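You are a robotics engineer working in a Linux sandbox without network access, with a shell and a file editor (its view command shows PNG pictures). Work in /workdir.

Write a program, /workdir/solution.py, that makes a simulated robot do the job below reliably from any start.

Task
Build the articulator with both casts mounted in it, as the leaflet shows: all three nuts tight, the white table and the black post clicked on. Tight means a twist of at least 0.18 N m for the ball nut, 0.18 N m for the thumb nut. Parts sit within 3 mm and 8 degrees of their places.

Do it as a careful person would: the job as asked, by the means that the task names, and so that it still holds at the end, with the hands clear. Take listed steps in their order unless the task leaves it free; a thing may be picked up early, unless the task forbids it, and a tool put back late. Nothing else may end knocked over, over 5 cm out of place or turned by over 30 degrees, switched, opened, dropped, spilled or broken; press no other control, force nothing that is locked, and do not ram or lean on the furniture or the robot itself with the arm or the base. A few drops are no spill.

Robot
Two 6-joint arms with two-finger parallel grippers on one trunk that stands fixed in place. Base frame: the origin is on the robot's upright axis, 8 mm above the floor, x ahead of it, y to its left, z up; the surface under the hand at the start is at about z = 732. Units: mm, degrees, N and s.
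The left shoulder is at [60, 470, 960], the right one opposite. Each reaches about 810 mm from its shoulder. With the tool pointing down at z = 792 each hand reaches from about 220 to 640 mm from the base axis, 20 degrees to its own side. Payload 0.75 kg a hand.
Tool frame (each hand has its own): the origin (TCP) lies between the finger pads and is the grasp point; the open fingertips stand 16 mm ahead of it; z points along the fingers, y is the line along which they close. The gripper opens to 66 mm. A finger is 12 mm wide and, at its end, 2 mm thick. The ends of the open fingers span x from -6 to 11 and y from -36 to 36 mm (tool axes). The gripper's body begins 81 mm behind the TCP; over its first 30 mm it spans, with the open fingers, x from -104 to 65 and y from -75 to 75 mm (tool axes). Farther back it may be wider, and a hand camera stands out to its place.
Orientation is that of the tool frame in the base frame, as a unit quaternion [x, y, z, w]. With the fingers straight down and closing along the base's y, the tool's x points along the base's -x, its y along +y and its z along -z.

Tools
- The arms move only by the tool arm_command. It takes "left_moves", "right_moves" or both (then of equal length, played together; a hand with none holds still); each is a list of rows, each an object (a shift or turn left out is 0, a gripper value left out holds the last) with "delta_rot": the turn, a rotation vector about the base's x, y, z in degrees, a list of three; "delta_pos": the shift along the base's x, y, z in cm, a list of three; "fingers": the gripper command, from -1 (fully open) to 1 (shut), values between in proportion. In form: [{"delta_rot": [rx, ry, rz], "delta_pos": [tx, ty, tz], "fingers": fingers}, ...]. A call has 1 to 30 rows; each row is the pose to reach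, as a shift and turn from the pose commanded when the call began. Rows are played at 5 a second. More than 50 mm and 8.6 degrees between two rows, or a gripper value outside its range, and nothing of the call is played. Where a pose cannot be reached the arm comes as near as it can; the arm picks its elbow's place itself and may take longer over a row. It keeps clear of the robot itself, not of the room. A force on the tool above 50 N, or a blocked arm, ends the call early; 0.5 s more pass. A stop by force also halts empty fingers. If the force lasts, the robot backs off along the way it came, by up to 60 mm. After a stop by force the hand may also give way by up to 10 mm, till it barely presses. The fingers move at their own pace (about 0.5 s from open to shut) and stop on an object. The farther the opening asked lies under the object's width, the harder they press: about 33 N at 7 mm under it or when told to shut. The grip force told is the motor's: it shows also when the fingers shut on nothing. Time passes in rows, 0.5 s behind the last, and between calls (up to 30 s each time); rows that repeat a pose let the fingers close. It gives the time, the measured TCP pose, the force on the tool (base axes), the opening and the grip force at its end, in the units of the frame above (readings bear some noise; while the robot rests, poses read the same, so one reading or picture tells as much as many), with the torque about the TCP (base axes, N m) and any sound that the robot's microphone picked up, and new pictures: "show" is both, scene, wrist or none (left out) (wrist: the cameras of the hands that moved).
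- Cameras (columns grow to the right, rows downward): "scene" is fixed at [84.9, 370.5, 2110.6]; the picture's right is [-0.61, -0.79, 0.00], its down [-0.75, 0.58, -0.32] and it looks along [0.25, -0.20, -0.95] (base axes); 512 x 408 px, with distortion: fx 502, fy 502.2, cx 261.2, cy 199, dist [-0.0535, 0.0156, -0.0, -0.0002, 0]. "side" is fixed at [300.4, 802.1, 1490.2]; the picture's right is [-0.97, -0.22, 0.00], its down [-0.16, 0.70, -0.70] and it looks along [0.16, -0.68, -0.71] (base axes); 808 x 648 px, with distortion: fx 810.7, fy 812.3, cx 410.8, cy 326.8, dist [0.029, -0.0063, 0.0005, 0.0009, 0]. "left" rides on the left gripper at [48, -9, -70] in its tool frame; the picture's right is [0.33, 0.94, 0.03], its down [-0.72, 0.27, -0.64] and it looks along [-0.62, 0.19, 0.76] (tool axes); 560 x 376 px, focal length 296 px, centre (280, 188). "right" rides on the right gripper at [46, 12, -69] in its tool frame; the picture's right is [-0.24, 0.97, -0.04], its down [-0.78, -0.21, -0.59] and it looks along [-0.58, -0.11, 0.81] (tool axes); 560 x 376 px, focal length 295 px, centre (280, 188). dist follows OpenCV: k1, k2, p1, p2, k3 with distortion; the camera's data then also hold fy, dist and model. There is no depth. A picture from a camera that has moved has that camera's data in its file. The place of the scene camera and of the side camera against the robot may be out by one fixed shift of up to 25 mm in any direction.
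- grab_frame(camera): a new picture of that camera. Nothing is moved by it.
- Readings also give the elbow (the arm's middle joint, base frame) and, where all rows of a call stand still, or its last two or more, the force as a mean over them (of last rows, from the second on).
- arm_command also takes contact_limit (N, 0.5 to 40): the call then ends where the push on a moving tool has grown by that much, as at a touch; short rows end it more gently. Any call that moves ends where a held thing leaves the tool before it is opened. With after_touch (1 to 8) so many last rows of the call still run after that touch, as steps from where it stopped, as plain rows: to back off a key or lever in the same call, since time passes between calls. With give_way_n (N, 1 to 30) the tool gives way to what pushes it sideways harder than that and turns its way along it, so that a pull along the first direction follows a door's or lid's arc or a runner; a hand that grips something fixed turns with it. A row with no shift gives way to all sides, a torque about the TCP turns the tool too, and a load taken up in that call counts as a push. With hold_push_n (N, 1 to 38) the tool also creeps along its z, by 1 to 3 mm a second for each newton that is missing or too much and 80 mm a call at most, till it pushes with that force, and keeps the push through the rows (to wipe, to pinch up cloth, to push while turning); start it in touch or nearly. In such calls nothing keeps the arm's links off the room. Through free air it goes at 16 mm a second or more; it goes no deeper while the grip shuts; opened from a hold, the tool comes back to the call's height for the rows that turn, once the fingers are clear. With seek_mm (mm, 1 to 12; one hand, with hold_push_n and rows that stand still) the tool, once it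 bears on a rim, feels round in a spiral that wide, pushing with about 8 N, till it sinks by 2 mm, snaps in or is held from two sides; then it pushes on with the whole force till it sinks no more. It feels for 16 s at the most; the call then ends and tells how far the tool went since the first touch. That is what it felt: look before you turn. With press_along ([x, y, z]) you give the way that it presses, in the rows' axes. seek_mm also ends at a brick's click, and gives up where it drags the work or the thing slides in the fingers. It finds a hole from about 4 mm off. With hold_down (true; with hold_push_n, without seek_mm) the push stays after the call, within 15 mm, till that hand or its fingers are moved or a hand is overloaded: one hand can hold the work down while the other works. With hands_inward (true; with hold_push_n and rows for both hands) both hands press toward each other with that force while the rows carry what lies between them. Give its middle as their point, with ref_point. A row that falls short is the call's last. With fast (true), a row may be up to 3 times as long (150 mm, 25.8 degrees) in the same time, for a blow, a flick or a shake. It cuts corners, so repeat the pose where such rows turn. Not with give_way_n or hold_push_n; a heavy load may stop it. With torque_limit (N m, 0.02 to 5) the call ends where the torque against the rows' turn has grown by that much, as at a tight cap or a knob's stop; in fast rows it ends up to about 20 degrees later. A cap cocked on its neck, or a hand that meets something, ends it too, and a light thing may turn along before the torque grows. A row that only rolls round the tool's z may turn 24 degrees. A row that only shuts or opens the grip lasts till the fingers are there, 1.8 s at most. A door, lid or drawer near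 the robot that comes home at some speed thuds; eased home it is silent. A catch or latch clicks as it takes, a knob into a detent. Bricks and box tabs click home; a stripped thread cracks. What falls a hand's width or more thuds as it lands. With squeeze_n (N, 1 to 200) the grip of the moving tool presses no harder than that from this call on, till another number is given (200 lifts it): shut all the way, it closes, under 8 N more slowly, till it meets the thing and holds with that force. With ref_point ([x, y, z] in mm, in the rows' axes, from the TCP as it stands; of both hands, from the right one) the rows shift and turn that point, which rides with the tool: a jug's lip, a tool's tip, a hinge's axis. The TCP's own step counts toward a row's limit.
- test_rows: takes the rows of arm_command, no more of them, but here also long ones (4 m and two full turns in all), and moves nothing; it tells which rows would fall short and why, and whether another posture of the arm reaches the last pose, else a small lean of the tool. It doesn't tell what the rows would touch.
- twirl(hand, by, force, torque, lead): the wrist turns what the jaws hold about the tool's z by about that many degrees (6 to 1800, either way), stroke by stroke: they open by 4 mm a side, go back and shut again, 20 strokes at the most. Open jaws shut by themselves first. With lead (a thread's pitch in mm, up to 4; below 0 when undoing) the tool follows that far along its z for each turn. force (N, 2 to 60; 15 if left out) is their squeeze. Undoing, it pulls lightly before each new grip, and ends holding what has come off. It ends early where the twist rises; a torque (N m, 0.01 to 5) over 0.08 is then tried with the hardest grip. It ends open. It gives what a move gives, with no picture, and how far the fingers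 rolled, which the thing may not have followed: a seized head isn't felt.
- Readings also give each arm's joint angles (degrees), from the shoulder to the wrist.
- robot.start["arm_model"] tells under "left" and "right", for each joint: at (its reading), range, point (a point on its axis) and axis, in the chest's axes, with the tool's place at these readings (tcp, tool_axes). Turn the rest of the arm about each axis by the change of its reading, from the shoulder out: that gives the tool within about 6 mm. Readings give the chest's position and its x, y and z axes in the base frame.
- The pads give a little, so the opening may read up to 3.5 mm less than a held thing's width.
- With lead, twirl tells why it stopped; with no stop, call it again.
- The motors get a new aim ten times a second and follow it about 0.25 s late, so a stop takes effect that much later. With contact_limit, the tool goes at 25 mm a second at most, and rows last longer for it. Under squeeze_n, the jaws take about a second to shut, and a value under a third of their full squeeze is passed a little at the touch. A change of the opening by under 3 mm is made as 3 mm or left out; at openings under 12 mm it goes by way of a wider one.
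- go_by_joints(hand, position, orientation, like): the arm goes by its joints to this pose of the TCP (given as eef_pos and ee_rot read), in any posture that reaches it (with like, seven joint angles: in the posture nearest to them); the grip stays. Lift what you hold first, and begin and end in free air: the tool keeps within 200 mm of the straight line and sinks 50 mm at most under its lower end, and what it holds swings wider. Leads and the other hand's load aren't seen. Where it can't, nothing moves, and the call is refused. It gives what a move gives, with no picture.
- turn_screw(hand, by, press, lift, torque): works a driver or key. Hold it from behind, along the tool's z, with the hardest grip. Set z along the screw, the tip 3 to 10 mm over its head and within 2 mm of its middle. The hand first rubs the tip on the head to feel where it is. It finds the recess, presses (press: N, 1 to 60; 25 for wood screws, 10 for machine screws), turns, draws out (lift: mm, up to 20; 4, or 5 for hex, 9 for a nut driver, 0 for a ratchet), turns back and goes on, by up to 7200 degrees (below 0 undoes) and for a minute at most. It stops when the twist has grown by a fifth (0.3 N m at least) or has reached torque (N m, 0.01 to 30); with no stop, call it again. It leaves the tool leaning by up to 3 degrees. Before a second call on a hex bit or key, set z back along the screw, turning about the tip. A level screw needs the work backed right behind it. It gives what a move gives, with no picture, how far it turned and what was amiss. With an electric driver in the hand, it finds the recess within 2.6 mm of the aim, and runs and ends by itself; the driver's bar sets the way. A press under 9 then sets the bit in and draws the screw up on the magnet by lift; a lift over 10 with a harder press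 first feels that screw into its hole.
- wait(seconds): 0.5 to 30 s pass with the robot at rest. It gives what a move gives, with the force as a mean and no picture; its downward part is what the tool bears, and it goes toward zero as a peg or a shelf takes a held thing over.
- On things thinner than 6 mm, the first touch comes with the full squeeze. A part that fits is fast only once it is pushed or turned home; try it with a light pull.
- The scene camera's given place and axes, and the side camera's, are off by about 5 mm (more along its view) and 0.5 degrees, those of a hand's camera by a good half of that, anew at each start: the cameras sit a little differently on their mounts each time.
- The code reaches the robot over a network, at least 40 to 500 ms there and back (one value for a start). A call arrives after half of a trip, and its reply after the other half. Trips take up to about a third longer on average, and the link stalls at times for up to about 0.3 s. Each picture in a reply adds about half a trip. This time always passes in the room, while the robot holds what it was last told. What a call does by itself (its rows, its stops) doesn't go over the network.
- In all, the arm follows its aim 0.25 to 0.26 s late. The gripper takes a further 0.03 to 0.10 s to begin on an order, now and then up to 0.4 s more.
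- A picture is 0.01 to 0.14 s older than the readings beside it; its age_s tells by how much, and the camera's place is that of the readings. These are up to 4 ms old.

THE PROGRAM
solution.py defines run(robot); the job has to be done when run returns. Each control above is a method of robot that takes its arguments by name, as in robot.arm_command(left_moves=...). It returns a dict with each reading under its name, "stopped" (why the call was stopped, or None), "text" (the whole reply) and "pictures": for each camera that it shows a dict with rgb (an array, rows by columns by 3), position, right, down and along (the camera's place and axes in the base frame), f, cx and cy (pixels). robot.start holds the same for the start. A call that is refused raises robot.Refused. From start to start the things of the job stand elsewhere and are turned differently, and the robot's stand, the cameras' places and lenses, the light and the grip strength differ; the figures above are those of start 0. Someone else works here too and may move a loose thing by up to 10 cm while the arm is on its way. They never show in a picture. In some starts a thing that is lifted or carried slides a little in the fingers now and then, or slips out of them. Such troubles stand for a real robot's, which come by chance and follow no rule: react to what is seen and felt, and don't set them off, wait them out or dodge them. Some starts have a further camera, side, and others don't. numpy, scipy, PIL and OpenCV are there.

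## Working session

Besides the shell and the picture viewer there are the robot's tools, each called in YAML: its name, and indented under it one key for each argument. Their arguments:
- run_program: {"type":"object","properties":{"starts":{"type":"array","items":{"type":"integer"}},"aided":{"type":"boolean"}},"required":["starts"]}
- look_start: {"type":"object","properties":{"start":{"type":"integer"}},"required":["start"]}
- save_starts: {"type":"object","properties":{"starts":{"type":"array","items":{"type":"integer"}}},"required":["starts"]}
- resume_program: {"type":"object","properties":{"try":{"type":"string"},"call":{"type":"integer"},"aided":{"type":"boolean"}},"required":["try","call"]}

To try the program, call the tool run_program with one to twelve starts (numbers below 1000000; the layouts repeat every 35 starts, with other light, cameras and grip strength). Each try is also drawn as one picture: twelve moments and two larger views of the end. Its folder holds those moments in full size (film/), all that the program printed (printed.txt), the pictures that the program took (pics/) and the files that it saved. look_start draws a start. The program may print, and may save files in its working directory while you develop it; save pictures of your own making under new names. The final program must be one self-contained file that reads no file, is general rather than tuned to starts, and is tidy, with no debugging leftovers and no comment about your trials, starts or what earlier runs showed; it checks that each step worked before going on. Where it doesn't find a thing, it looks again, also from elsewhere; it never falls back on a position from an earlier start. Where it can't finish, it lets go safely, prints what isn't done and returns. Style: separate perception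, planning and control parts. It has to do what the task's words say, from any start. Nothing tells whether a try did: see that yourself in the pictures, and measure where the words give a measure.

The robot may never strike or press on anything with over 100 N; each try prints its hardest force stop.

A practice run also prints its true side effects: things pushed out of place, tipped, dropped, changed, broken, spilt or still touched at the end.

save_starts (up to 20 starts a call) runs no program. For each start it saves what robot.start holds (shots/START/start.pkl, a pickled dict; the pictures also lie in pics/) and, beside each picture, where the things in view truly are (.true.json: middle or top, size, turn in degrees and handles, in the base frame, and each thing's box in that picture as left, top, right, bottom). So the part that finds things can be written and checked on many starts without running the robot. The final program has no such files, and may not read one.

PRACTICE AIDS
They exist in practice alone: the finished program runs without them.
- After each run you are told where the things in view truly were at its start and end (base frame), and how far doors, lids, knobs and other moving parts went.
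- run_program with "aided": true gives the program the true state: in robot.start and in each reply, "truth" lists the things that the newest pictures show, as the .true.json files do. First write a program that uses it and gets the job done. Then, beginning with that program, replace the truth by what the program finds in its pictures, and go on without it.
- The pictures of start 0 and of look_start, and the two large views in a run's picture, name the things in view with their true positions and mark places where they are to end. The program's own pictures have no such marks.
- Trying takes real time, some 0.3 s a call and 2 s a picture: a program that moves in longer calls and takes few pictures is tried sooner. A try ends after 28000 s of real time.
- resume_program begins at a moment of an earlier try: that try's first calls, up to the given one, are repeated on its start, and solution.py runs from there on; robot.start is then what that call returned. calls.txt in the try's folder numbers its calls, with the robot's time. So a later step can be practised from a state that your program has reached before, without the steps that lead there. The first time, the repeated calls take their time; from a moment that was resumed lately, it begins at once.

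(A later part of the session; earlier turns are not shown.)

View /workdir/runs/053_start196/film.png

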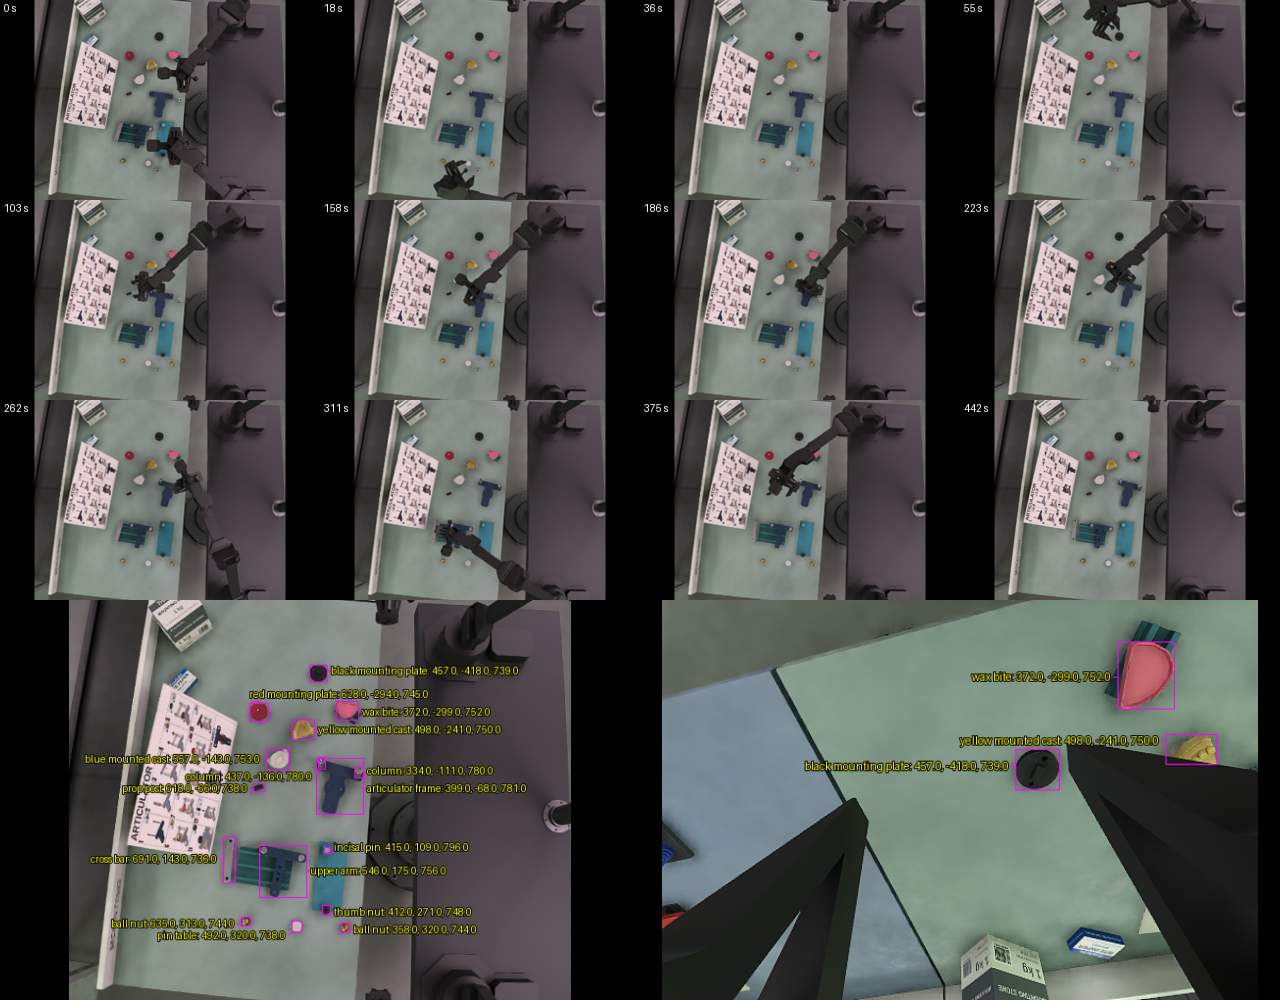

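View /workdir/runs/053_start197/film.png

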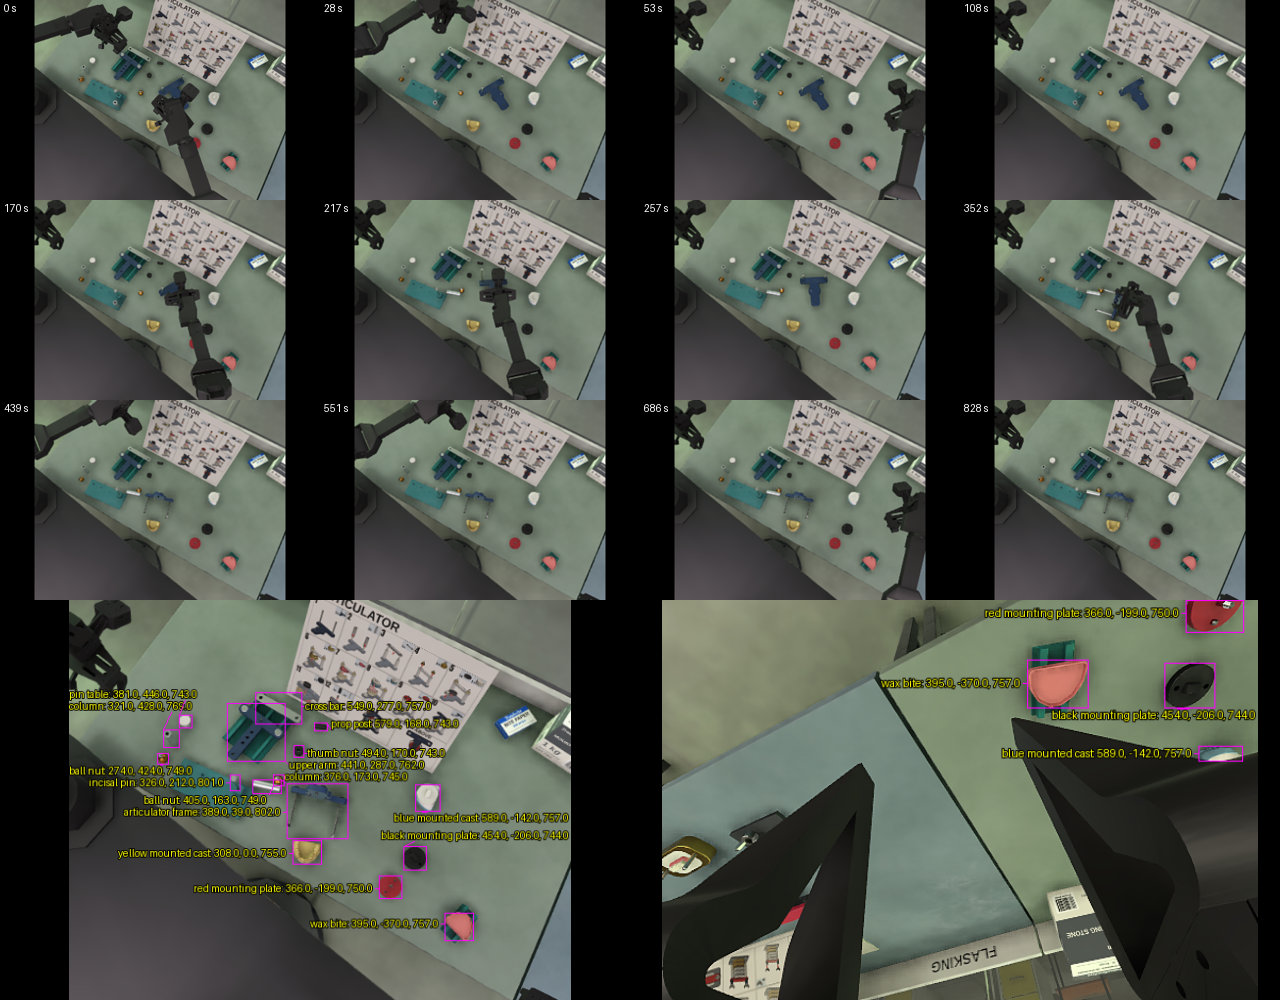

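```bash
cd /workdir && ls && wc -l src/*.py && cat src/7_plan.py
```

```text
build.sh
dev
lg
pics
runs
shots
solution.py
src
start0
view
    20 src/0_head.py
   256 src/1_geometry.py
   186 src/2_shapes.py
   202 src/3_fit.py
   128 src/4_belief.py
   268 src/5_world.py
   340 src/6_find.py
   568 src/7_plan.py
   246 src/8_control.py
   630 src/9_skills.py
  2844 total


# ======================================================================================
# Planning
# ======================================================================================

@dataclass
class Step:
    """A line of the leaflet: a part goes to its seat, which it meets `entry` mm before it is down."""

    kind: Kind
    seat: tuple  # in the frame's axes
    entry: float
    fastening: str = ""
    guide: Kind = FRAME  # the part that it has to be lined up with


STEPS = (Step(COLUMN, (-53.4, 54.4, 15.3), 85.0),
         Step(COLUMN, (53.4, 54.4, 15.3), 85.0),
         Step(CROSS_BAR, (0.0, 54.4, 80.3), 19.0),
         Step(BALL_NUT, (-53.4, 54.4, 90.8), 8.0, "screw"),
         Step(BALL_NUT, (53.4, 54.4, 90.8), 8.0, "screw"),
         Step(BLACK_PLATE, (0.0, 0.0, 14.5), 6.0),
         Step(TABLE, (0.0, -54.6, 14.5), 7.0, "click"),
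         Step(YELLOW_CAST, (0.0, 0.0, 24.5), 6.0),
         Step(WAX, (0.0, 0.0, 56.8), 5.0),
         Step(BLUE_CAST, (0.0, 0.0, 63.8), 5.0),
         Step(RED_PLATE, (0.0, 0.0, 99.4), 7.0, guide=BLUE_CAST),
         Step(ARM, (0.0, 0.0, 109.2), 20.0, guide=RED_PLATE),
         Step(THUMB_NUT, (0.0, 0.0, 119.0), 9.0, "screw", ARM),
         Step(POST, (0.0, 54.4, 122.0), 9.0, "click", ARM),
         Step(PIN, (0.0, -54.4, 28.3), 94.5, guide=ARM))


@dataclass
class Hold:
    """How an upright part is taken."""

    lines: list  # along which the fingers can close, the best first: the width, x, y and the tool's yaw
    tips: float  # how far up its sides the fingertips are
    top: float  # where the sides end
    tilts: tuple = (0,)
    squeeze: float = 200.0
    lift: float = 30.0  # straight up, to get it clear
    pace: float = 0.6  # the share of an empty hand's pace at which it is carried
    offset: float = 0.0  # it is best taken this far toward the camera's side, so that both its ends show
    shallows: tuple = (1,)  # with a 0 here, a tilted finger may reach past its underside where there is room


def all_round(width):
    return [(width, 0, 0, yaw) for yaw in range(0, 180, 15)]


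def arch_lines(width):
    return [(width, 0, 0.5, 0), (width + 11.5, 11.5, 0.5, -32), (width + 11.5, -11.5, 0.5, 32)]


SLANTS = (0, -5, 5, -10, 10, -14, 14, -18, 18, -24, 24, -30, 30, -36, 36)
HOLDS = {FRAME: Hold([(59.8, 0, 0, yaw) for yaw in (90, 70, 110)] + [(41.8, 0, -33, 90)], 3.0, 13.3, pace=0.27),
         COLUMN: Hold(all_round(19.4), 45.0, 65.0),
         CROSS_BAR: Hold([(21.4, x, 0, 0) for x in (0, -19, 19, -30, 30)],
                         1.2, 9.6, SLANTS, offset=19.0, shallows=(0, 1)),
         BALL_NUT: Hold(all_round(25.0), 2.0, 9.3, (0, -13, 13)),
         BLACK_PLATE: Hold(all_round(52.0), 2.0, 9.6),
         TABLE: Hold(all_round(29.0), 3.0, 12.5, (0, -13, 13)),
         YELLOW_CAST: Hold(arch_lines(47.8), 12.0, 22.3, SLANTS[:9]),
         WAX: Hold(arch_lines(46.0), 1.0, 8.6, SLANTS[:7], squeeze=12.0),
         BLUE_CAST: Hold(arch_lines(47.4), 14.0, 25.0, SLANTS[:9]),
         RED_PLATE: Hold(all_round(52.0), 2.0, 9.2),
         ARM: Hold([(27.0, 0, y, 90) for y in (22, 5, -12)] + [(25.4, x, 54.4, 0) for x in (-27, 27)],
                   1.5, 9.6, SLANTS[:9]),
         THUMB_NUT: Hold(all_round(25.0), 5.0, 14.4, (0, -13, 13)),
         POST: Hold(all_round(13.2), 14.0, 26.6),
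         PIN: Hold(all_round(14.0), 98.0, 109.0, lift=55.0)}
LEANS = (0, -8, 8, -15, 15, -22, 22, -30, 30, 38, 45, 49)
NUT_PAD = np.array([2.2, 0.0, 17.0])  # the point of the fingertips that lies on the axis of a nut

JOINT_RANGE = np.array([[-110, -45, 27, -125, 18, -168], [110, 68, 168, 125, 123, 168]])
JOINT_EASE = np.array([[-90, -30, 45, -70, 35, -150], [90, 60, 150, 70, 110, 150]])
OTHER = {"left": "right", "right": "left"}
RELAY_COST = 12.0  # of putting a part down on the way and taking it anew
CRUISES = ((40, 595), (85, 590), (125, 585), (160, 575), (195, 565), (230, 540), (270, 520))  # height, farthest reach
FOREARM_RADIUS = 60.0
BACK_ROW = 590.0  # tall things may stand farther ahead than this
HEAVING_REACH = 525.0  # with its hand farther out than this, a shoulder may be too weak to raise the frame
SOLE = np.array([spot for spot in level_grid(np.array(FRAME.shape.bounds)[:, :2], 6.0).reshape(-1, 3) + 5 * UP
                 if any(solid.distance(spot[None]) < 2 for solid in FRAME.shape.solids)])


def strain(joints):
    """A cost that grows toward the joints' stops, the stretched elbow and the straight wrist."""
    beyond = np.maximum(*[(joints - ease) / (limit - ease) for ease, limit in zip(JOINT_EASE, JOINT_RANGE)]).clip(0)
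    return np.where(beyond < 1, 3 * beyond ** 2, np.inf).sum(axis=-1)


def tremor(joints, step):
    """A cost on a stretched arm, whose hand shakes, for a step that builds on the loose stack of casts."""
    return ((58 - joints[..., 2]).clip(0) / 5) ** 2 * bool(step and step.guide is not FRAME)


@cache
def gripper_balls(opening):
    """Balls that fill the fingers, the gripper's body, its two cameras and the wrist: x, y, z and radius."""
    balls = [(0, y, -103, 27) for y in range(-57, 58, 19)] + [(0, 0, z, 45) for z in (-135, -165, -200)]
    balls += [(47, y, -78, 20) for y in (-10, 10)] + [(35, 0, -102, 27), (-82, 0, -108, 32)]
    balls += [(-42, y, -108, 28) for y in (-16, 16)] + [(x, y, -86, 8) for x in (-23, 23) for y in (-70, -48, 48, 70)]
    for z in (16, 14, 11, 7, 2, -4, -11, -19, -28, -37, -46, -57, -68, -78):
        back, front, inner, outer = (np.interp(-z, (-17, 16, 45, 80), edge) for edge in
                                     ((-1.8, -12, -21, -26), (8.2, 14, 25, 14), (0.1, 3.2, 6, 8), (1.7, 16, 31, 25)))
        radius = min((outer - inner) / 2, 6.0)
        balls += [(x, side * (opening / 2 + y), z, radius) for x in np.linspace(back + radius, front - radius, 4)
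                  for y in {inner + radius, outer - radius} for side in (-1, 1)]
    return np.array(balls, float)


@dataclass
class Grasp:
    tool: np.ndarray  # in the part's axes
    width: float
    cost: float

    @property
    def opening(self):
        return min(round(self.width) + 15, FULL_OPENING)


@cache
def upright_grasps(kind, scale):
    """The ways to take an upright part, leaning about the line that the fingers close along or tilting across it."""
    hold, result = HOLDS[kind], []
    ways = product(hold.lines, (0, 180), LEANS, hold.tilts, hold.shallows)
    for (width, *spot, yaw), flip, lean, tilt, shallow in ways:
        rotation, slant = pointing_down(yaw + flip) @ rot_x(tilt) @ rot_y(-lean), abs(np.sin(np.radians(tilt)))
        rise = shallow * np.clip(hold.top - 3 - hold.tips - slant * width / 2, 0, 20 * slant)
        tips = hold.tips + 5 * abs(rotation[2, 0]) + rise
        depth = max(0.0, min(6.0, (hold.top - tips) / 2))
        tip = scale * np.array([*spot, tips]) - depth * rotation[:, 2] * (1, 1, 0) / rotation[2, 2]
        ideal = np.add(hold.lines[0][:3], (0, *-hold.offset * rot_z(yaw + flip)[:2, 0]))
        cost = (lean / 26) ** 2 + (tilt / 8) ** 2 + rise / 2 + np.abs((width, *spot) - ideal) @ (0.6, 0.05, 0.05)
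        grasp = Grasp(pose(rotation, tip - rotation @ FINGERTIP), scale * width, cost)
        body = gripper_balls(grasp.opening)
        body = body[body[:, 2] < -30]
        if min((solid.distance(carry(grasp.tool, body[:, :3])) - body[:, 3]).min() for solid in kind.shape.solids) > 3:
            result.append(grasp)
    return result


def nearest(parts, place):
    return min(parts, key=lambda part: np.linalg.norm((part.place() - place)[:3, 3]))


@dataclass
class Leg:
    """One hand takes a part and puts it at a place, turned there to one of its twins."""

    cost: float = np.inf
    side: str = None
    grasp: Grasp = None
    place: np.ndarray = None
    twin: np.ndarray = None


class Obstacles:
    """What a hand has to keep clear of, with the parts at given places."""

    def __init__(self, bench, layout, solids=()):
        self.bench, self.solids, self.known = bench, [*bench.solids, *solids], {}
        self.bodies = [(part.shape, invert(bench.world.sized(place))) for part, place in layout.items()]

    def gaps(self, points, radii, far):
        """How far balls stay from each of the obstacles that are near them."""
        bench = self.bench
        heights = np.where(radii > 8, bench.read(bench.broad_heights, points), bench.read(bench.heights, points))
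        gaps = [(points[:, 2] - radii - heights - bench.world.bench_height).min()]
        gaps += [(solid.distance(points) - radii).min() for solid in self.solids]
        for shape, back in self.bodies:
            local = carry(back, points)
            near = np.maximum(shape.bounds[0] - local, local - shape.bounds[1]).max(axis=1) < far + radii
            if near.any():
                gaps.append(min((solid.distance(local[near]) - radii[near]).min() for solid in shape.solids))
        return np.array(gaps)

    def body_gap(self, slide, tool):
        """How far the gripper's body stays from everything when it is slid aside from a pose."""
        body = np.array([ball for ball in gripper_balls(FULL_OPENING) if ball[2] < -30])
        return self.gaps(carry(tool, body[:, :3]) + slide, body[:, 3], 12).min()

    def crowding(self, tool, opening):
        """A cost that grows as a hand nears something at a pose or on its way back out of it."""
        key = np.rint(tool * (100, 100, 100, 1)).astype(int).tobytes(), opening
            balls = gripper_balls(opening)
            points, large = carry(tool, balls[:, :3]), balls[:, 3] > 8
            way_out = [points[large] - back * tool[:3, 2] for back in (28, 55)]
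            gaps = self.gaps(np.vstack([points + 3 * UP, *way_out]), np.append(balls[:, 3], [balls[large, 3]] * 2), 12)
            cost = np.sum((12 - gaps).clip(0) / 16 + (5 - gaps).clip(0) ** 2 / 3 + 5 * (-gaps).clip(0))
            self.known[key] = np.inf if gaps.min() < -9 else cost


class Planner:
    """Chooses grasps, relays, the place to build at and the ways through the air."""

    def __init__(self, world, bench):
        self.world, self.bench = world, bench
        self.setbacks = []  # the tool poses at which the present step has gone wrong

    def layout(self, without=None):
        return {part: part.place() for part in self.world.parts if part is not without}

    # ---- Grasps ----

    def grasps(self, kind, place):
        """The ways to take a part that lies at a place."""
        if not upright(place):
            return self.odd_grasps(kind, place)
        return upright_grasps(kind, round(self.world.scale, 2))

    def odd_grasps(self, kind, place):
        """The ways to take a part that lies on its side or on its head: across its main body."""
        body = kind.shape.body
        corners = self.world.scale * body.corners
        above = self.world.scale * (body.centre - kind.shape.corners) @ place[2, :3]
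        along = heading(place[:3, 2] if abs(place[2, 2]) < (0.8 if kind.period else 0.95) else place[:3, 0])
        turns, result = range(0, 360, 15 if abs(place[2, 2]) > 0.95 and not kind.period else 90), []
        for turn, tilt, lean in product(turns, SLANTS[:11], LEANS):
            level = place[:3, :3].T @ pointing_down(along + turn, lean)
            rotation = level @ rot_x(tilt)
            width, askew = np.ptp(corners @ rotation[:, 1]), wrap(angle_between(rotation[:, 1], UP), 90)
            give = max(0.0, width - np.ptp(corners @ level[:, 1])) / 2  # a part taken askew turns as the fingers shut
            if width < FULL_OPENING - 6 and abs(askew) < max(12, abs(tilt) + 1):
                room = above.max() - 1.5 - 5 * abs(np.sin(np.radians(lean)))
                depth = np.clip(room / np.cos(np.radians(lean)), 2.5, 5.0)
                tool = pose(rotation, self.world.scale * body.centre - rotation @ (FINGERTIP - depth * UP))
                result.append(Grasp(tool, width - give, (lean / 45) ** 2 + (tilt / 10) ** 2 + (askew / 8) ** 2 + give))
        return result

    def wariness(self, tools):
        """A cost on tool poses like those at which the step has gone wrong, so that it is tried in another way."""
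        return sum(5 * np.exp(-np.sum((tools - other)[..., :3, :3] ** 2, axis=(-2, -1)) / 0.3
                              - np.sum((tools - other)[..., :2, 3] ** 2, axis=-1) / 30 ** 2) for other in self.setbacks)

    def leg(self, part, start, place, obstacles, sides=SHOULDER, step=None):
        """The best way to take a part from one place to another in one go."""
        grasps = self.grasps(part.kind, start)
        if step and (step.fastening == "screw" or step.kind is POST):
            grasps = [grasp for grasp in grasps if grasp.tool[2, 2] < -0.999]
        tools, turns = np.array([grasp.tool for grasp in grasps]).reshape(-1, 4, 4), twins(part.kind)
        own = np.array([grasp.cost for grasp in grasps]) * (5 if part.kind is PIN else 2 if step else 1)
        picks, puts, best = start @ tools, (place @ turns)[:, None] @ tools, Leg()
        own = own + self.wariness(picks) + self.wariness(puts)
        for side in sides:
            hand = self.world.hands[side]
            costs = own + strain(hand.joints_for(picks)) + np.where(puts[..., 2, 2] < -0.64, 0, np.inf)
            if part.kind is FRAME:
                drag = self.drag(side, start)
                hands = (drag @ picks @ shift(z=-110))[:, :2, 3]
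                costs += ((np.linalg.norm(hands - SHOULDER[side][:2], axis=1) - HEAVING_REACH).clip(0) / 9) ** 2
            some = np.nonzero(costs < np.inf)
            down, up = (hand.joints_for(shift(z=rise) @ puts[some]) for rise in (0, step.entry + 10 if step else 10))
            costs[some] += np.maximum(strain(down), strain(up)) + tremor(down, step)
            for turn, index in zip(*np.unravel_index(np.argsort(costs, axis=None), costs.shape)):
                cost, grasp = costs[turn, index], grasps[index]
                if cost >= best.cost - 1.5:
                    break
                cost += obstacles.crowding(picks[index], grasp.opening)
                if part.kind is FRAME:
                    cost += np.clip((8 - obstacles.body_gap(drag[:3, 3], picks[index])) / 3, 0, 10)
                if cost < best.cost:
                    cost += obstacles.crowding(puts[turn, index], round(grasp.width) + 6)
                if cost < best.cost:
                    best = Leg(cost, side, grasp, place, turns[turn])
        return best

    def taking_cost(self, part, start, obstacles):
        """What it costs to take a part up at a place, wherever it is to go."""
        grasps, least = self.grasps(part.kind, start), np.inf
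        picks = start @ np.array([grasp.tool for grasp in grasps]).reshape(-1, 4, 4)
< truncated lines 302-347 >
...k
            leg = self.leg(part, start, resting(part.shape, released, spot, self.world.scale), early or obstacles)
            cost = leg.cost + RELAY_COST + drawback
            if cost < least:
                place = resting(part.shape, settled, spot, self.world.scale)
                cost += self.way(part, place, seat, obstacles, sides, step, [spot], 0 if upright(settled) else 1)[1]
            if cost < least:
                first, least = leg, cost
        return first, least

    @staticmethod
    def stops(part, start, relays):
        """How a part can be put down on its way: its posture as it is let go and as it then settles, and a cost."""
        yaws, stops = range(0, part.kind.period or 1, 30), []
        if relays and start[2, 2] > -0.8 and part.kind is not PIN:
            stops += [(rot_z(yaw), rot_z(yaw), 0) for yaw in yaws]
        if relays > 1 and not upright(start):
            width, height = np.ptp(part.shape.body.corners, axis=0)[1:]
            brink = np.degrees(np.arctan2(width, height)) - 20  # a slant from which it falls upright
            stops += [(rot_z(yaw) @ rot_x(-brink), rot_z(yaw), 6) for yaw in range(0, 360, 45) if brink > 30]
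            stops += [(rot_z(yaw) @ rot_x(-90), rot_z(yaw) @ rot_x(-90), 0) for yaw in range(0, 360, 45)]
        return stops

    def next_leg(self, part, seat, sides=SHOULDER, step=None):
        layout = self.layout(part)
        obstacles, spots = Obstacles(self.bench, layout), self.relay_spots(part, layout)
        return self.way(part, part.place(), seat, obstacles, sides, step, spots)

    def fits(self, side, place):
        """Whether a hand can put what it holds at a place."""
        part, hand = self.world.load(side), self.world.hands[side]
        tool = place @ invert(part.local)
        reached = np.abs(hand.joints_near(tool) - hand.joints_for(tool)).max() < 0.1
        return reached and Obstacles(self.bench, self.layout(part)).crowding(tool, round(hand.opening) + 3) < 60

    def way_out(self, part):
        """How far a part in a hand has to go straight up to be clear of whatever it may be stuck on or in."""
        over_frame = invert(self.world.part(FRAME).place()) @ part.place()
        return max([20.0] + [step.seat[2] + step.entry + 12 - over_frame[2, 3] for step in STEPS
                             if step.kind is part.kind and np.linalg.norm(over_frame[:2, 3] - step.seat[:2]) < 12])

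    def put_away(self, side):
        """A place on the bare bench where a hand can stand what it holds, or else lay it."""
        part, hand = self.world.load(side), self.world.hands[side]
        layout, rotation = self.layout(part), part.place()[:3, :3]
        lying = Rotation.align_vectors([rotation[:, 2] * (1, 1, 0) + 1e-6], [rotation[:, 2]])[0].as_matrix() @ rotation
        obstacles, best = Obstacles(self.bench, layout), (np.inf, None)
        postures = ((np.inf if part.kind is PIN else 0, np.eye(3)), (100, lying), (200, rotation))
        for (drawback, posture), spot, yaw in product(postures, self.relay_spots(part, layout), range(0, 360, 30)):
            place = resting(part.shape, rot_z(yaw) @ posture, spot, self.world.scale)
            tool = place @ invert(part.local)
            cost = strain(hand.joints_for(tool)) + drawback
            if cost < best[0] and tool[2, 2] < -0.55:
                cost += obstacles.crowding(tool, round(hand.opening) + 9)
                best = min(best, (cost, place), key=lambda way: way[0])
        return best[1]

    # ---- Pressing ----

    def poke(self, sides, point, obstacles, lean_cost):
        """The cost, hand and tool pose with which shut fingertips press best on a point."""
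        yaws, leans = np.array(list(product(range(0, 360, 15), (0, -8, 8, -16, 16, -24, 24, -32, 32)))).T
        tools = np.array([pose(rotation, point + 5 * abs(rotation[2, 0]) * UP - rotation @ FINGERTIP)
                          for rotation in map(pointing_down, yaws, leans)])
        best = np.inf, None, None
        for side in sides:
            postures = self.world.hands[side].joints_for(tools)
            costs = lean_cost * (leans / 16) ** 2 + strain(postures)
            for index in np.argsort(costs):
                if costs[index] >= best[0] - 1.0:
                    break
                forearm = np.linspace(*chain(side, postures[index])[1][2:4], 8)
                cost = costs[index] + (min(0, obstacles.gaps(forearm, np.full(8, FOREARM_RADIUS), 0).min()) / 6) ** 2
                if cost < best[0]:
                    cost += obstacles.crowding(tools[index], 0)
                    best = min(best, (cost, side, tools[index]), key=lambda way: way[0])
        return best

    @staticmethod
    def sweep(side, seat):
        """The room that a hand and its forearm take up while they turn a nut."""
        x, y, z = seat[:3, 3]
        joints = chain(side, inverse(side, pose(pointing_down(0), (x, y, z + 25))))[1]
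        forearm = Solid(*[ring(FOREARM_RADIUS, joint[2] + rise, *joint[:2], 8)
                          for joint in joints[2:4] for rise in (-55, 55)])
        return [forearm, drum(95, z + 65, z + 170, x, y, 12), drum(122, z + 100, z + 190, x, y, 12)]

    def brace(self, side, frame, seat, layout):
        """How the other hand holds the frame down while this one turns a nut."""
        point = carry(self.world.sized(frame), np.array([0.0, -36.0, 13.3]))
        return self.poke([OTHER[side]], point, Obstacles(self.bench, layout, self.sweep(side, seat)), 0.3)

    def screwing_sides(self, step, frame, layout):
        """The hands that can turn a step's nut, each with its cost."""
        seat, costs = self.seat(step, frame), {}
        for side, hand in self.world.hands.items():
            outward = pointing_down(heading(seat[:3, 3] - SHOULDER[side]))
            joints = hand.joints_for(pose(outward, seat[:3, 3] + 45 * UP))
            cost = 4 * strain(joints)
            if cost < np.inf and step.kind is BALL_NUT:
                cost += self.brace(side, frame, seat, layout)[0]
            if cost < 28:
                costs[side] = cost + tremor(joints, step)
        return {side: cost for side, cost in costs.items() if cost < min(costs.values()) + 5}

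    # ---- The place to build at ----

    def seat(self, step, frame):
        return frame @ shift(*self.world.scale * np.array(step.seat))

    def rehearse(self, frame):
        """Goes through the steps with the frame at a place.

        Gives each step with its part, its seat, the other parts' places by then and the hands that can do it."""
        layout, loose = {**self.layout(), self.world.part(FRAME): frame}, self.world.parts
        for step in STEPS:
            seat = self.seat(step, frame)
            part = nearest([part for part in loose if part.kind is step.kind], seat)
            loose.remove(part)
            del layout[part]
            screwed = step.fastening == "screw"
            sides = self.screwing_sides(step, frame, layout) if screwed else dict.fromkeys(SHOULDER, 0)
            yield step, part, seat, layout, sides
            layout[part] = seat

    def building_cost(self, frame, limit, rough):
        """What the steps would cost with the frame at a place, counted only up to a limit.

        A rough count takes the stops of a relay to be easy."""
        total = 0.0
        for step, part, seat, layout, sides in self.rehearse(frame):
            start, obstacles = part.place(), Obstacles(self.bench, layout)
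            cost = self.leg(part, start, seat, obstacles, sides, step).cost if upright(start) else np.inf
            if cost > RELAY_COST + 4 and rough:
                putting = self.leg(part, shift(z=60) @ seat, seat, obstacles, sides, step).cost
                cost = min(cost, RELAY_COST + putting + min(100, self.taking_cost(part, start, obstacles)))
            elif cost > RELAY_COST + 4:
                cost = min(200, self.way(part, start, seat, obstacles, sides, step, self.relay_spots(part, layout))[1])
            total += cost + min(sides.values(), default=np.inf)
            if total >= limit:
                return np.inf
        return total

    def clearings(self):
        """The parts that the growing articulator would hem in, each with a leg that takes it elsewhere now."""
        for step, part, seat, layout, sides in self.rehearse(self.world.part(FRAME).place()):
            start, now, later = part.place(), Obstacles(self.bench, self.layout(part)), Obstacles(self.bench, layout)
            if self.taking_cost(part, start, later) > self.taking_cost(part, start, now) + RELAY_COST:
                spots = self.relay_spots(part, self.layout(part))
                leg = self.way(part, start, seat, later, sides, step, spots, early=now)[0]
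                if leg.side and leg.place is not seat:
                    yield part, leg

    def clear_places(self, layout):
        """Places with room for the frame, those first from which the hands reach its nuts best."""
        room, options = self.bench.room(layout), []
        spots = self.bench.spots[::4, ::4].reshape(-1, 3) + self.world.bench_height * UP
        spots = spots[(spots[:, 0] < 560) & (np.abs(spots[:, 1]) < 330) & (self.bench.read(room, spots) > 35)]
        nuts = np.array([step.seat for step in STEPS if step.fastening == "screw"])
        for yaw in range(0, 360, 15):
            margin = self.bench.read(room, spots[:, None] + self.world.scale * SOLE @ rot_z(yaw).T).min(axis=1)
            reaches = np.array([np.linalg.norm((spots[:, None] + nuts @ rot_z(yaw).T - shoulder)[..., :2], axis=-1)
                                for shoulder in SHOULDER.values()])
            costs = 3 * (reaches.min(axis=0).max(axis=1) - 525).clip(0) + reaches[..., -1].max(axis=0).clip(545)
            costs += np.where(margin > 8, 1.5 * (35 - margin).clip(0), np.inf)
            for _ in range(3):
                options.append((costs.min(), pose(rot_z(yaw), spots[costs.argmin()])))
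                costs[np.linalg.norm(spots - spots[costs.argmin()], axis=1) < 50] = np.inf
        return [place for cost, place in sorted(options, key=lambda option: option[0]) if cost < np.inf]

    def site(self):
        """Where the frame should stand for the hands to build on it, or None if it stands well."""
        frame = self.world.part(FRAME)
        obstacles = Obstacles(self.bench, self.layout(frame))
        ranked = [(self.building_cost(frame.place(), np.inf, True), 0.0, None)]
        for place in self.clear_places(self.layout(frame)):
            limit = min(option[0] for option in ranked) + 25
            if len(ranked) > 24 and limit < np.inf:
                break
            moving = RELAY_COST + min(self.leg(frame, frame.place(), place, obstacles).cost,
                                      2 * RELAY_COST + self.leg(frame, place, place, obstacles).cost)
            building = self.building_cost(place, limit - moving, True) if moving < limit else np.inf
            ranked.append((moving + building, moving, place))
        best, least = None, np.inf
        for rough, moving, place in sorted(ranked, key=lambda option: option[0])[:8]:
            if rough < least - 12:
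                cost = moving + self.building_cost(frame.place() if place is None else place, least - moving, False)
                if cost < least:
                    best, least = place, cost
        return best

    # ---- Ways through the air ----

    def headroom(self):
        """How high over the bench a hand has to stay to be clear of the parts whose place is not known."""
        return max([part.shape.height + (part.local[2, 3] if part.parent else 0) + 25
                    for part in self.world.kit if not part.known], default=0)

    def flight(self, side, start, goal, solids=()):
        """The postures that take a hand up, across above all that is in the way, and down."""
        hand, load, balls = self.world.hands[side], self.world.load(side), gripper_balls(FULL_OPENING)
        if load:
            corners = carry(self.world.sized(load.local), load.shape.points[::max(1, len(load.shape.points) // 80)])
            balls = np.vstack([balls, np.column_stack([corners, np.full(len(corners), 4.0)])])
        obstacles = Obstacles(self.bench, self.layout(load), solids)

        def lifted(tool, share, cruise, reach):
            rise = max(0.0, self.world.bench_height + cruise - (carry(tool, balls[:, :3])[:, 2] - balls[:, 3]).min())
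            reach += np.clip(np.linalg.norm(hand.span(tool)) - reach, 0, 602 - reach) * (1 - share ** 2)
            return hand.joints_near(shift(z=share * rise) @ tool, reach)

        best, lowest = (-np.inf, None), max(self.headroom(), 0 if load else 80)
        for cruise, reach in (option for option in CRUISES if option[0] >= lowest):
            up, down = ([lifted(tool, share, cruise, reach) for share in (0.3, 0.65, 1.0)] for tool in (start, goal))
            count = int(np.abs((down[-1] - up[-1]) / (4.5, 6, 8, 8, 8, 8)).max()) + 2
            across = [lifted(hand.tool_at(mix), 1.0, cruise, reach) for mix in np.linspace(up[-1], down[-1], count)]
            tools = map(hand.tool_at, across)
            gap = min(obstacles.gaps(carry(tool, balls[:, :3]), balls[:, 3], 25).min() for tool in tools)
            if gap > best[0]:
                best = gap, [*up, *across[1:-1], *down[::-1], hand.joints_near(goal)]
            if gap > 22:
                break
        path = best[1]
        return [joints for joints, after in zip(path, path[1:]) if np.abs(after - joints).max() > 0.3] + path[-1:]

    def viewpoints(self, target, distances):
        """Three hands and tool poses whose cameras see the bench around a point from different sides."""
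        obstacles, options, chosen = Obstacles(self.bench, self.layout()), [], []
        free = [side for side in SHOULDER if not self.world.load(side)]
        for side, yaw, lean, distance in product(free, range(0, 360, 30), (-30, -15, 0, 15, 30), distances):
            hand, rotation = self.world.hands[side], pointing_down(yaw, lean)
            eye = hand.camera.local[:3, 3]
            sight = rotation @ unit(FINGERTIP + (20, 0, 0) - eye)
            tool = pose(rotation, target - distance * sight - rotation @ eye)
            cost = strain(hand.joints_for(tool)) + ((lean + 12) / 25) ** 2 + distance / 60
            inside = tool[0, 3] < BACK_ROW and carry(tool, FINGERTIP)[2] > self.world.bench_height + self.headroom()
            if cost < np.inf and inside and obstacles.crowding(shift(z=-25) @ tool, FULL_OPENING) < 1:
                options.append((cost, side, tool))
        while options and len(chosen) < 3:
            _, side, tool = min(options, key=lambda option: option[0])
            chosen.append((side, tool))
            options = [(cost + 2 * (other != side) + 6 * max(0, view[:3, 0] @ tool[:3, 0]), other, view)
                       for cost, other, view in options]
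        return sorted(chosen, key=lambda choice: choice[0])
```

```bash
cd /workdir && sed -n 268,322p src/7_plan.py; cat dev/stub.py; cat lg
```

```text
                    cost += np.clip((8 - obstacles.body_gap(drag[:3, 3], picks[index])) / 3, 0, 10)
                if cost < best.cost:
                    cost += obstacles.crowding(puts[turn, index], round(grasp.width) + 6)
                if cost < best.cost:
                    best = Leg(cost, side, grasp, place, turns[turn])
        return best

    def taking_cost(self, part, start, obstacles):
        """What it costs to take a part up at a place, wherever it is to go."""
        grasps, least = self.grasps(part.kind, start), np.inf
        picks = start @ np.array([grasp.tool for grasp in grasps]).reshape(-1, 4, 4)
        strains = np.min([strain(hand.joints_for(picks)) for hand in self.world.hands.values()], axis=0)
        costs = strains + [grasp.cost for grasp in grasps]
        for index in np.argsort(costs):
            if costs[index] >= least - 1.5:
                break
            least = min(least, costs[index] + obstacles.crowding(picks[index], grasps[index].opening))
        return least

    def drag(self, side, start, tool=None):
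        """The slide over bare bench that brings the frame from a place to where a hand can lift it.

        Given the pose of the tool that holds it, the slide also keeps the hand clear."""
        layout = self.layout(self.world.part(FRAME))
        room, inward = self.bench.room(layout), (SHOULDER[side] - start[:3, 3]) * (1, 1, 0)
        ways = np.array([rot_z(yaw) @ unit(inward) for yaw in range(-60, 61, 10)])
        slides = ways[:, None] * np.arange(0, 130, 5)[:, None]
        margins = self.bench.read(room, slides[:, :, None] + carry(self.world.sized(start), SOLE)).min(axis=2)
        free = np.minimum.accumulate(margins, axis=1) >= np.clip(margins[0, 0], 4, 10)
        if tool is not None:
            gaps = np.apply_along_axis(Obstacles(self.bench, layout).body_gap, 2, slides, tool)
            free &= np.minimum.accumulate(gaps, axis=1) >= min(gaps[0, 0] - 1, 8)
        slides = np.vstack([np.zeros(3), slides[free]])
        costs = np.linalg.norm(inward - slides, axis=1).clip(HEAVING_REACH - 10) + 0.2 * np.linalg.norm(slides, axis=1)
        return shift(*slides[costs.argmin()])

    def relay_spots(self, part, layout):
        """Bare spots of the bench that lie well for both hands or for one."""
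        spots, room = self.bench.spots, self.bench.room(layout) - np.hypot(*part.shape.corners[:, :2].T).max()
        reaches = [abs(np.linalg.norm((spots - shoulder)[..., :2], axis=-1) - 470) for shoulder in SHOULDER.values()]
        costs, result = np.where(room > 10, 1.5 * (65 - room).clip(0), np.inf), []
        for reach in [np.maximum(*reaches)] * 4 + [reach + 0.2 * np.maximum(*reaches) for reach in reaches] * 2:
            cell = np.unravel_index(np.argmin(costs + reach), costs.shape)
            if costs[cell] < np.inf:
                result.append(spots[cell] + self.world.bench_height * UP)
                costs[np.linalg.norm(spots - spots[cell], axis=-1) < 55] = np.inf
        return result

    def way(self, part, start, seat, obstacles, sides, step, spots, relays=2, early=None):
        """The first leg of the best way to a seat with so many relays at most, and that way's whole cost.

        The leg to the first stop may be gone ahead of time, among the `early` obstacles."""
        first = self.leg(part, start, seat, obstacles, sides, step) if upright(start) or part.kind is PIN else Leg()
        least = first.cost
        for (released, settled, drawback), spot in product(self.stops(part, start, relays), spots):
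import sys; sys.path.insert(0,'/workdir/dev')
import hx
def run(robot):
    hx.Job.ATTEMPTS=4
    hx.main(robot)
#!/bin/bash
# lg RUN_START from to [grep -v pattern]
d=$(ls -d /workdir/runs/*$1 | tail -1)
awk -v a=${2:-0} -v b=${3:-9999} '/^ *[0-9]+ /{n=$1} n>=a&&n<=b' $d/log.txt | grep -v "${4:-zzzz}" | sed 's/  */ /g; s/true-bel/d/; s/-0\.0/0/g; s/\.0\([ )]\)/\1/g' | cut -c1-${W:-170}
```

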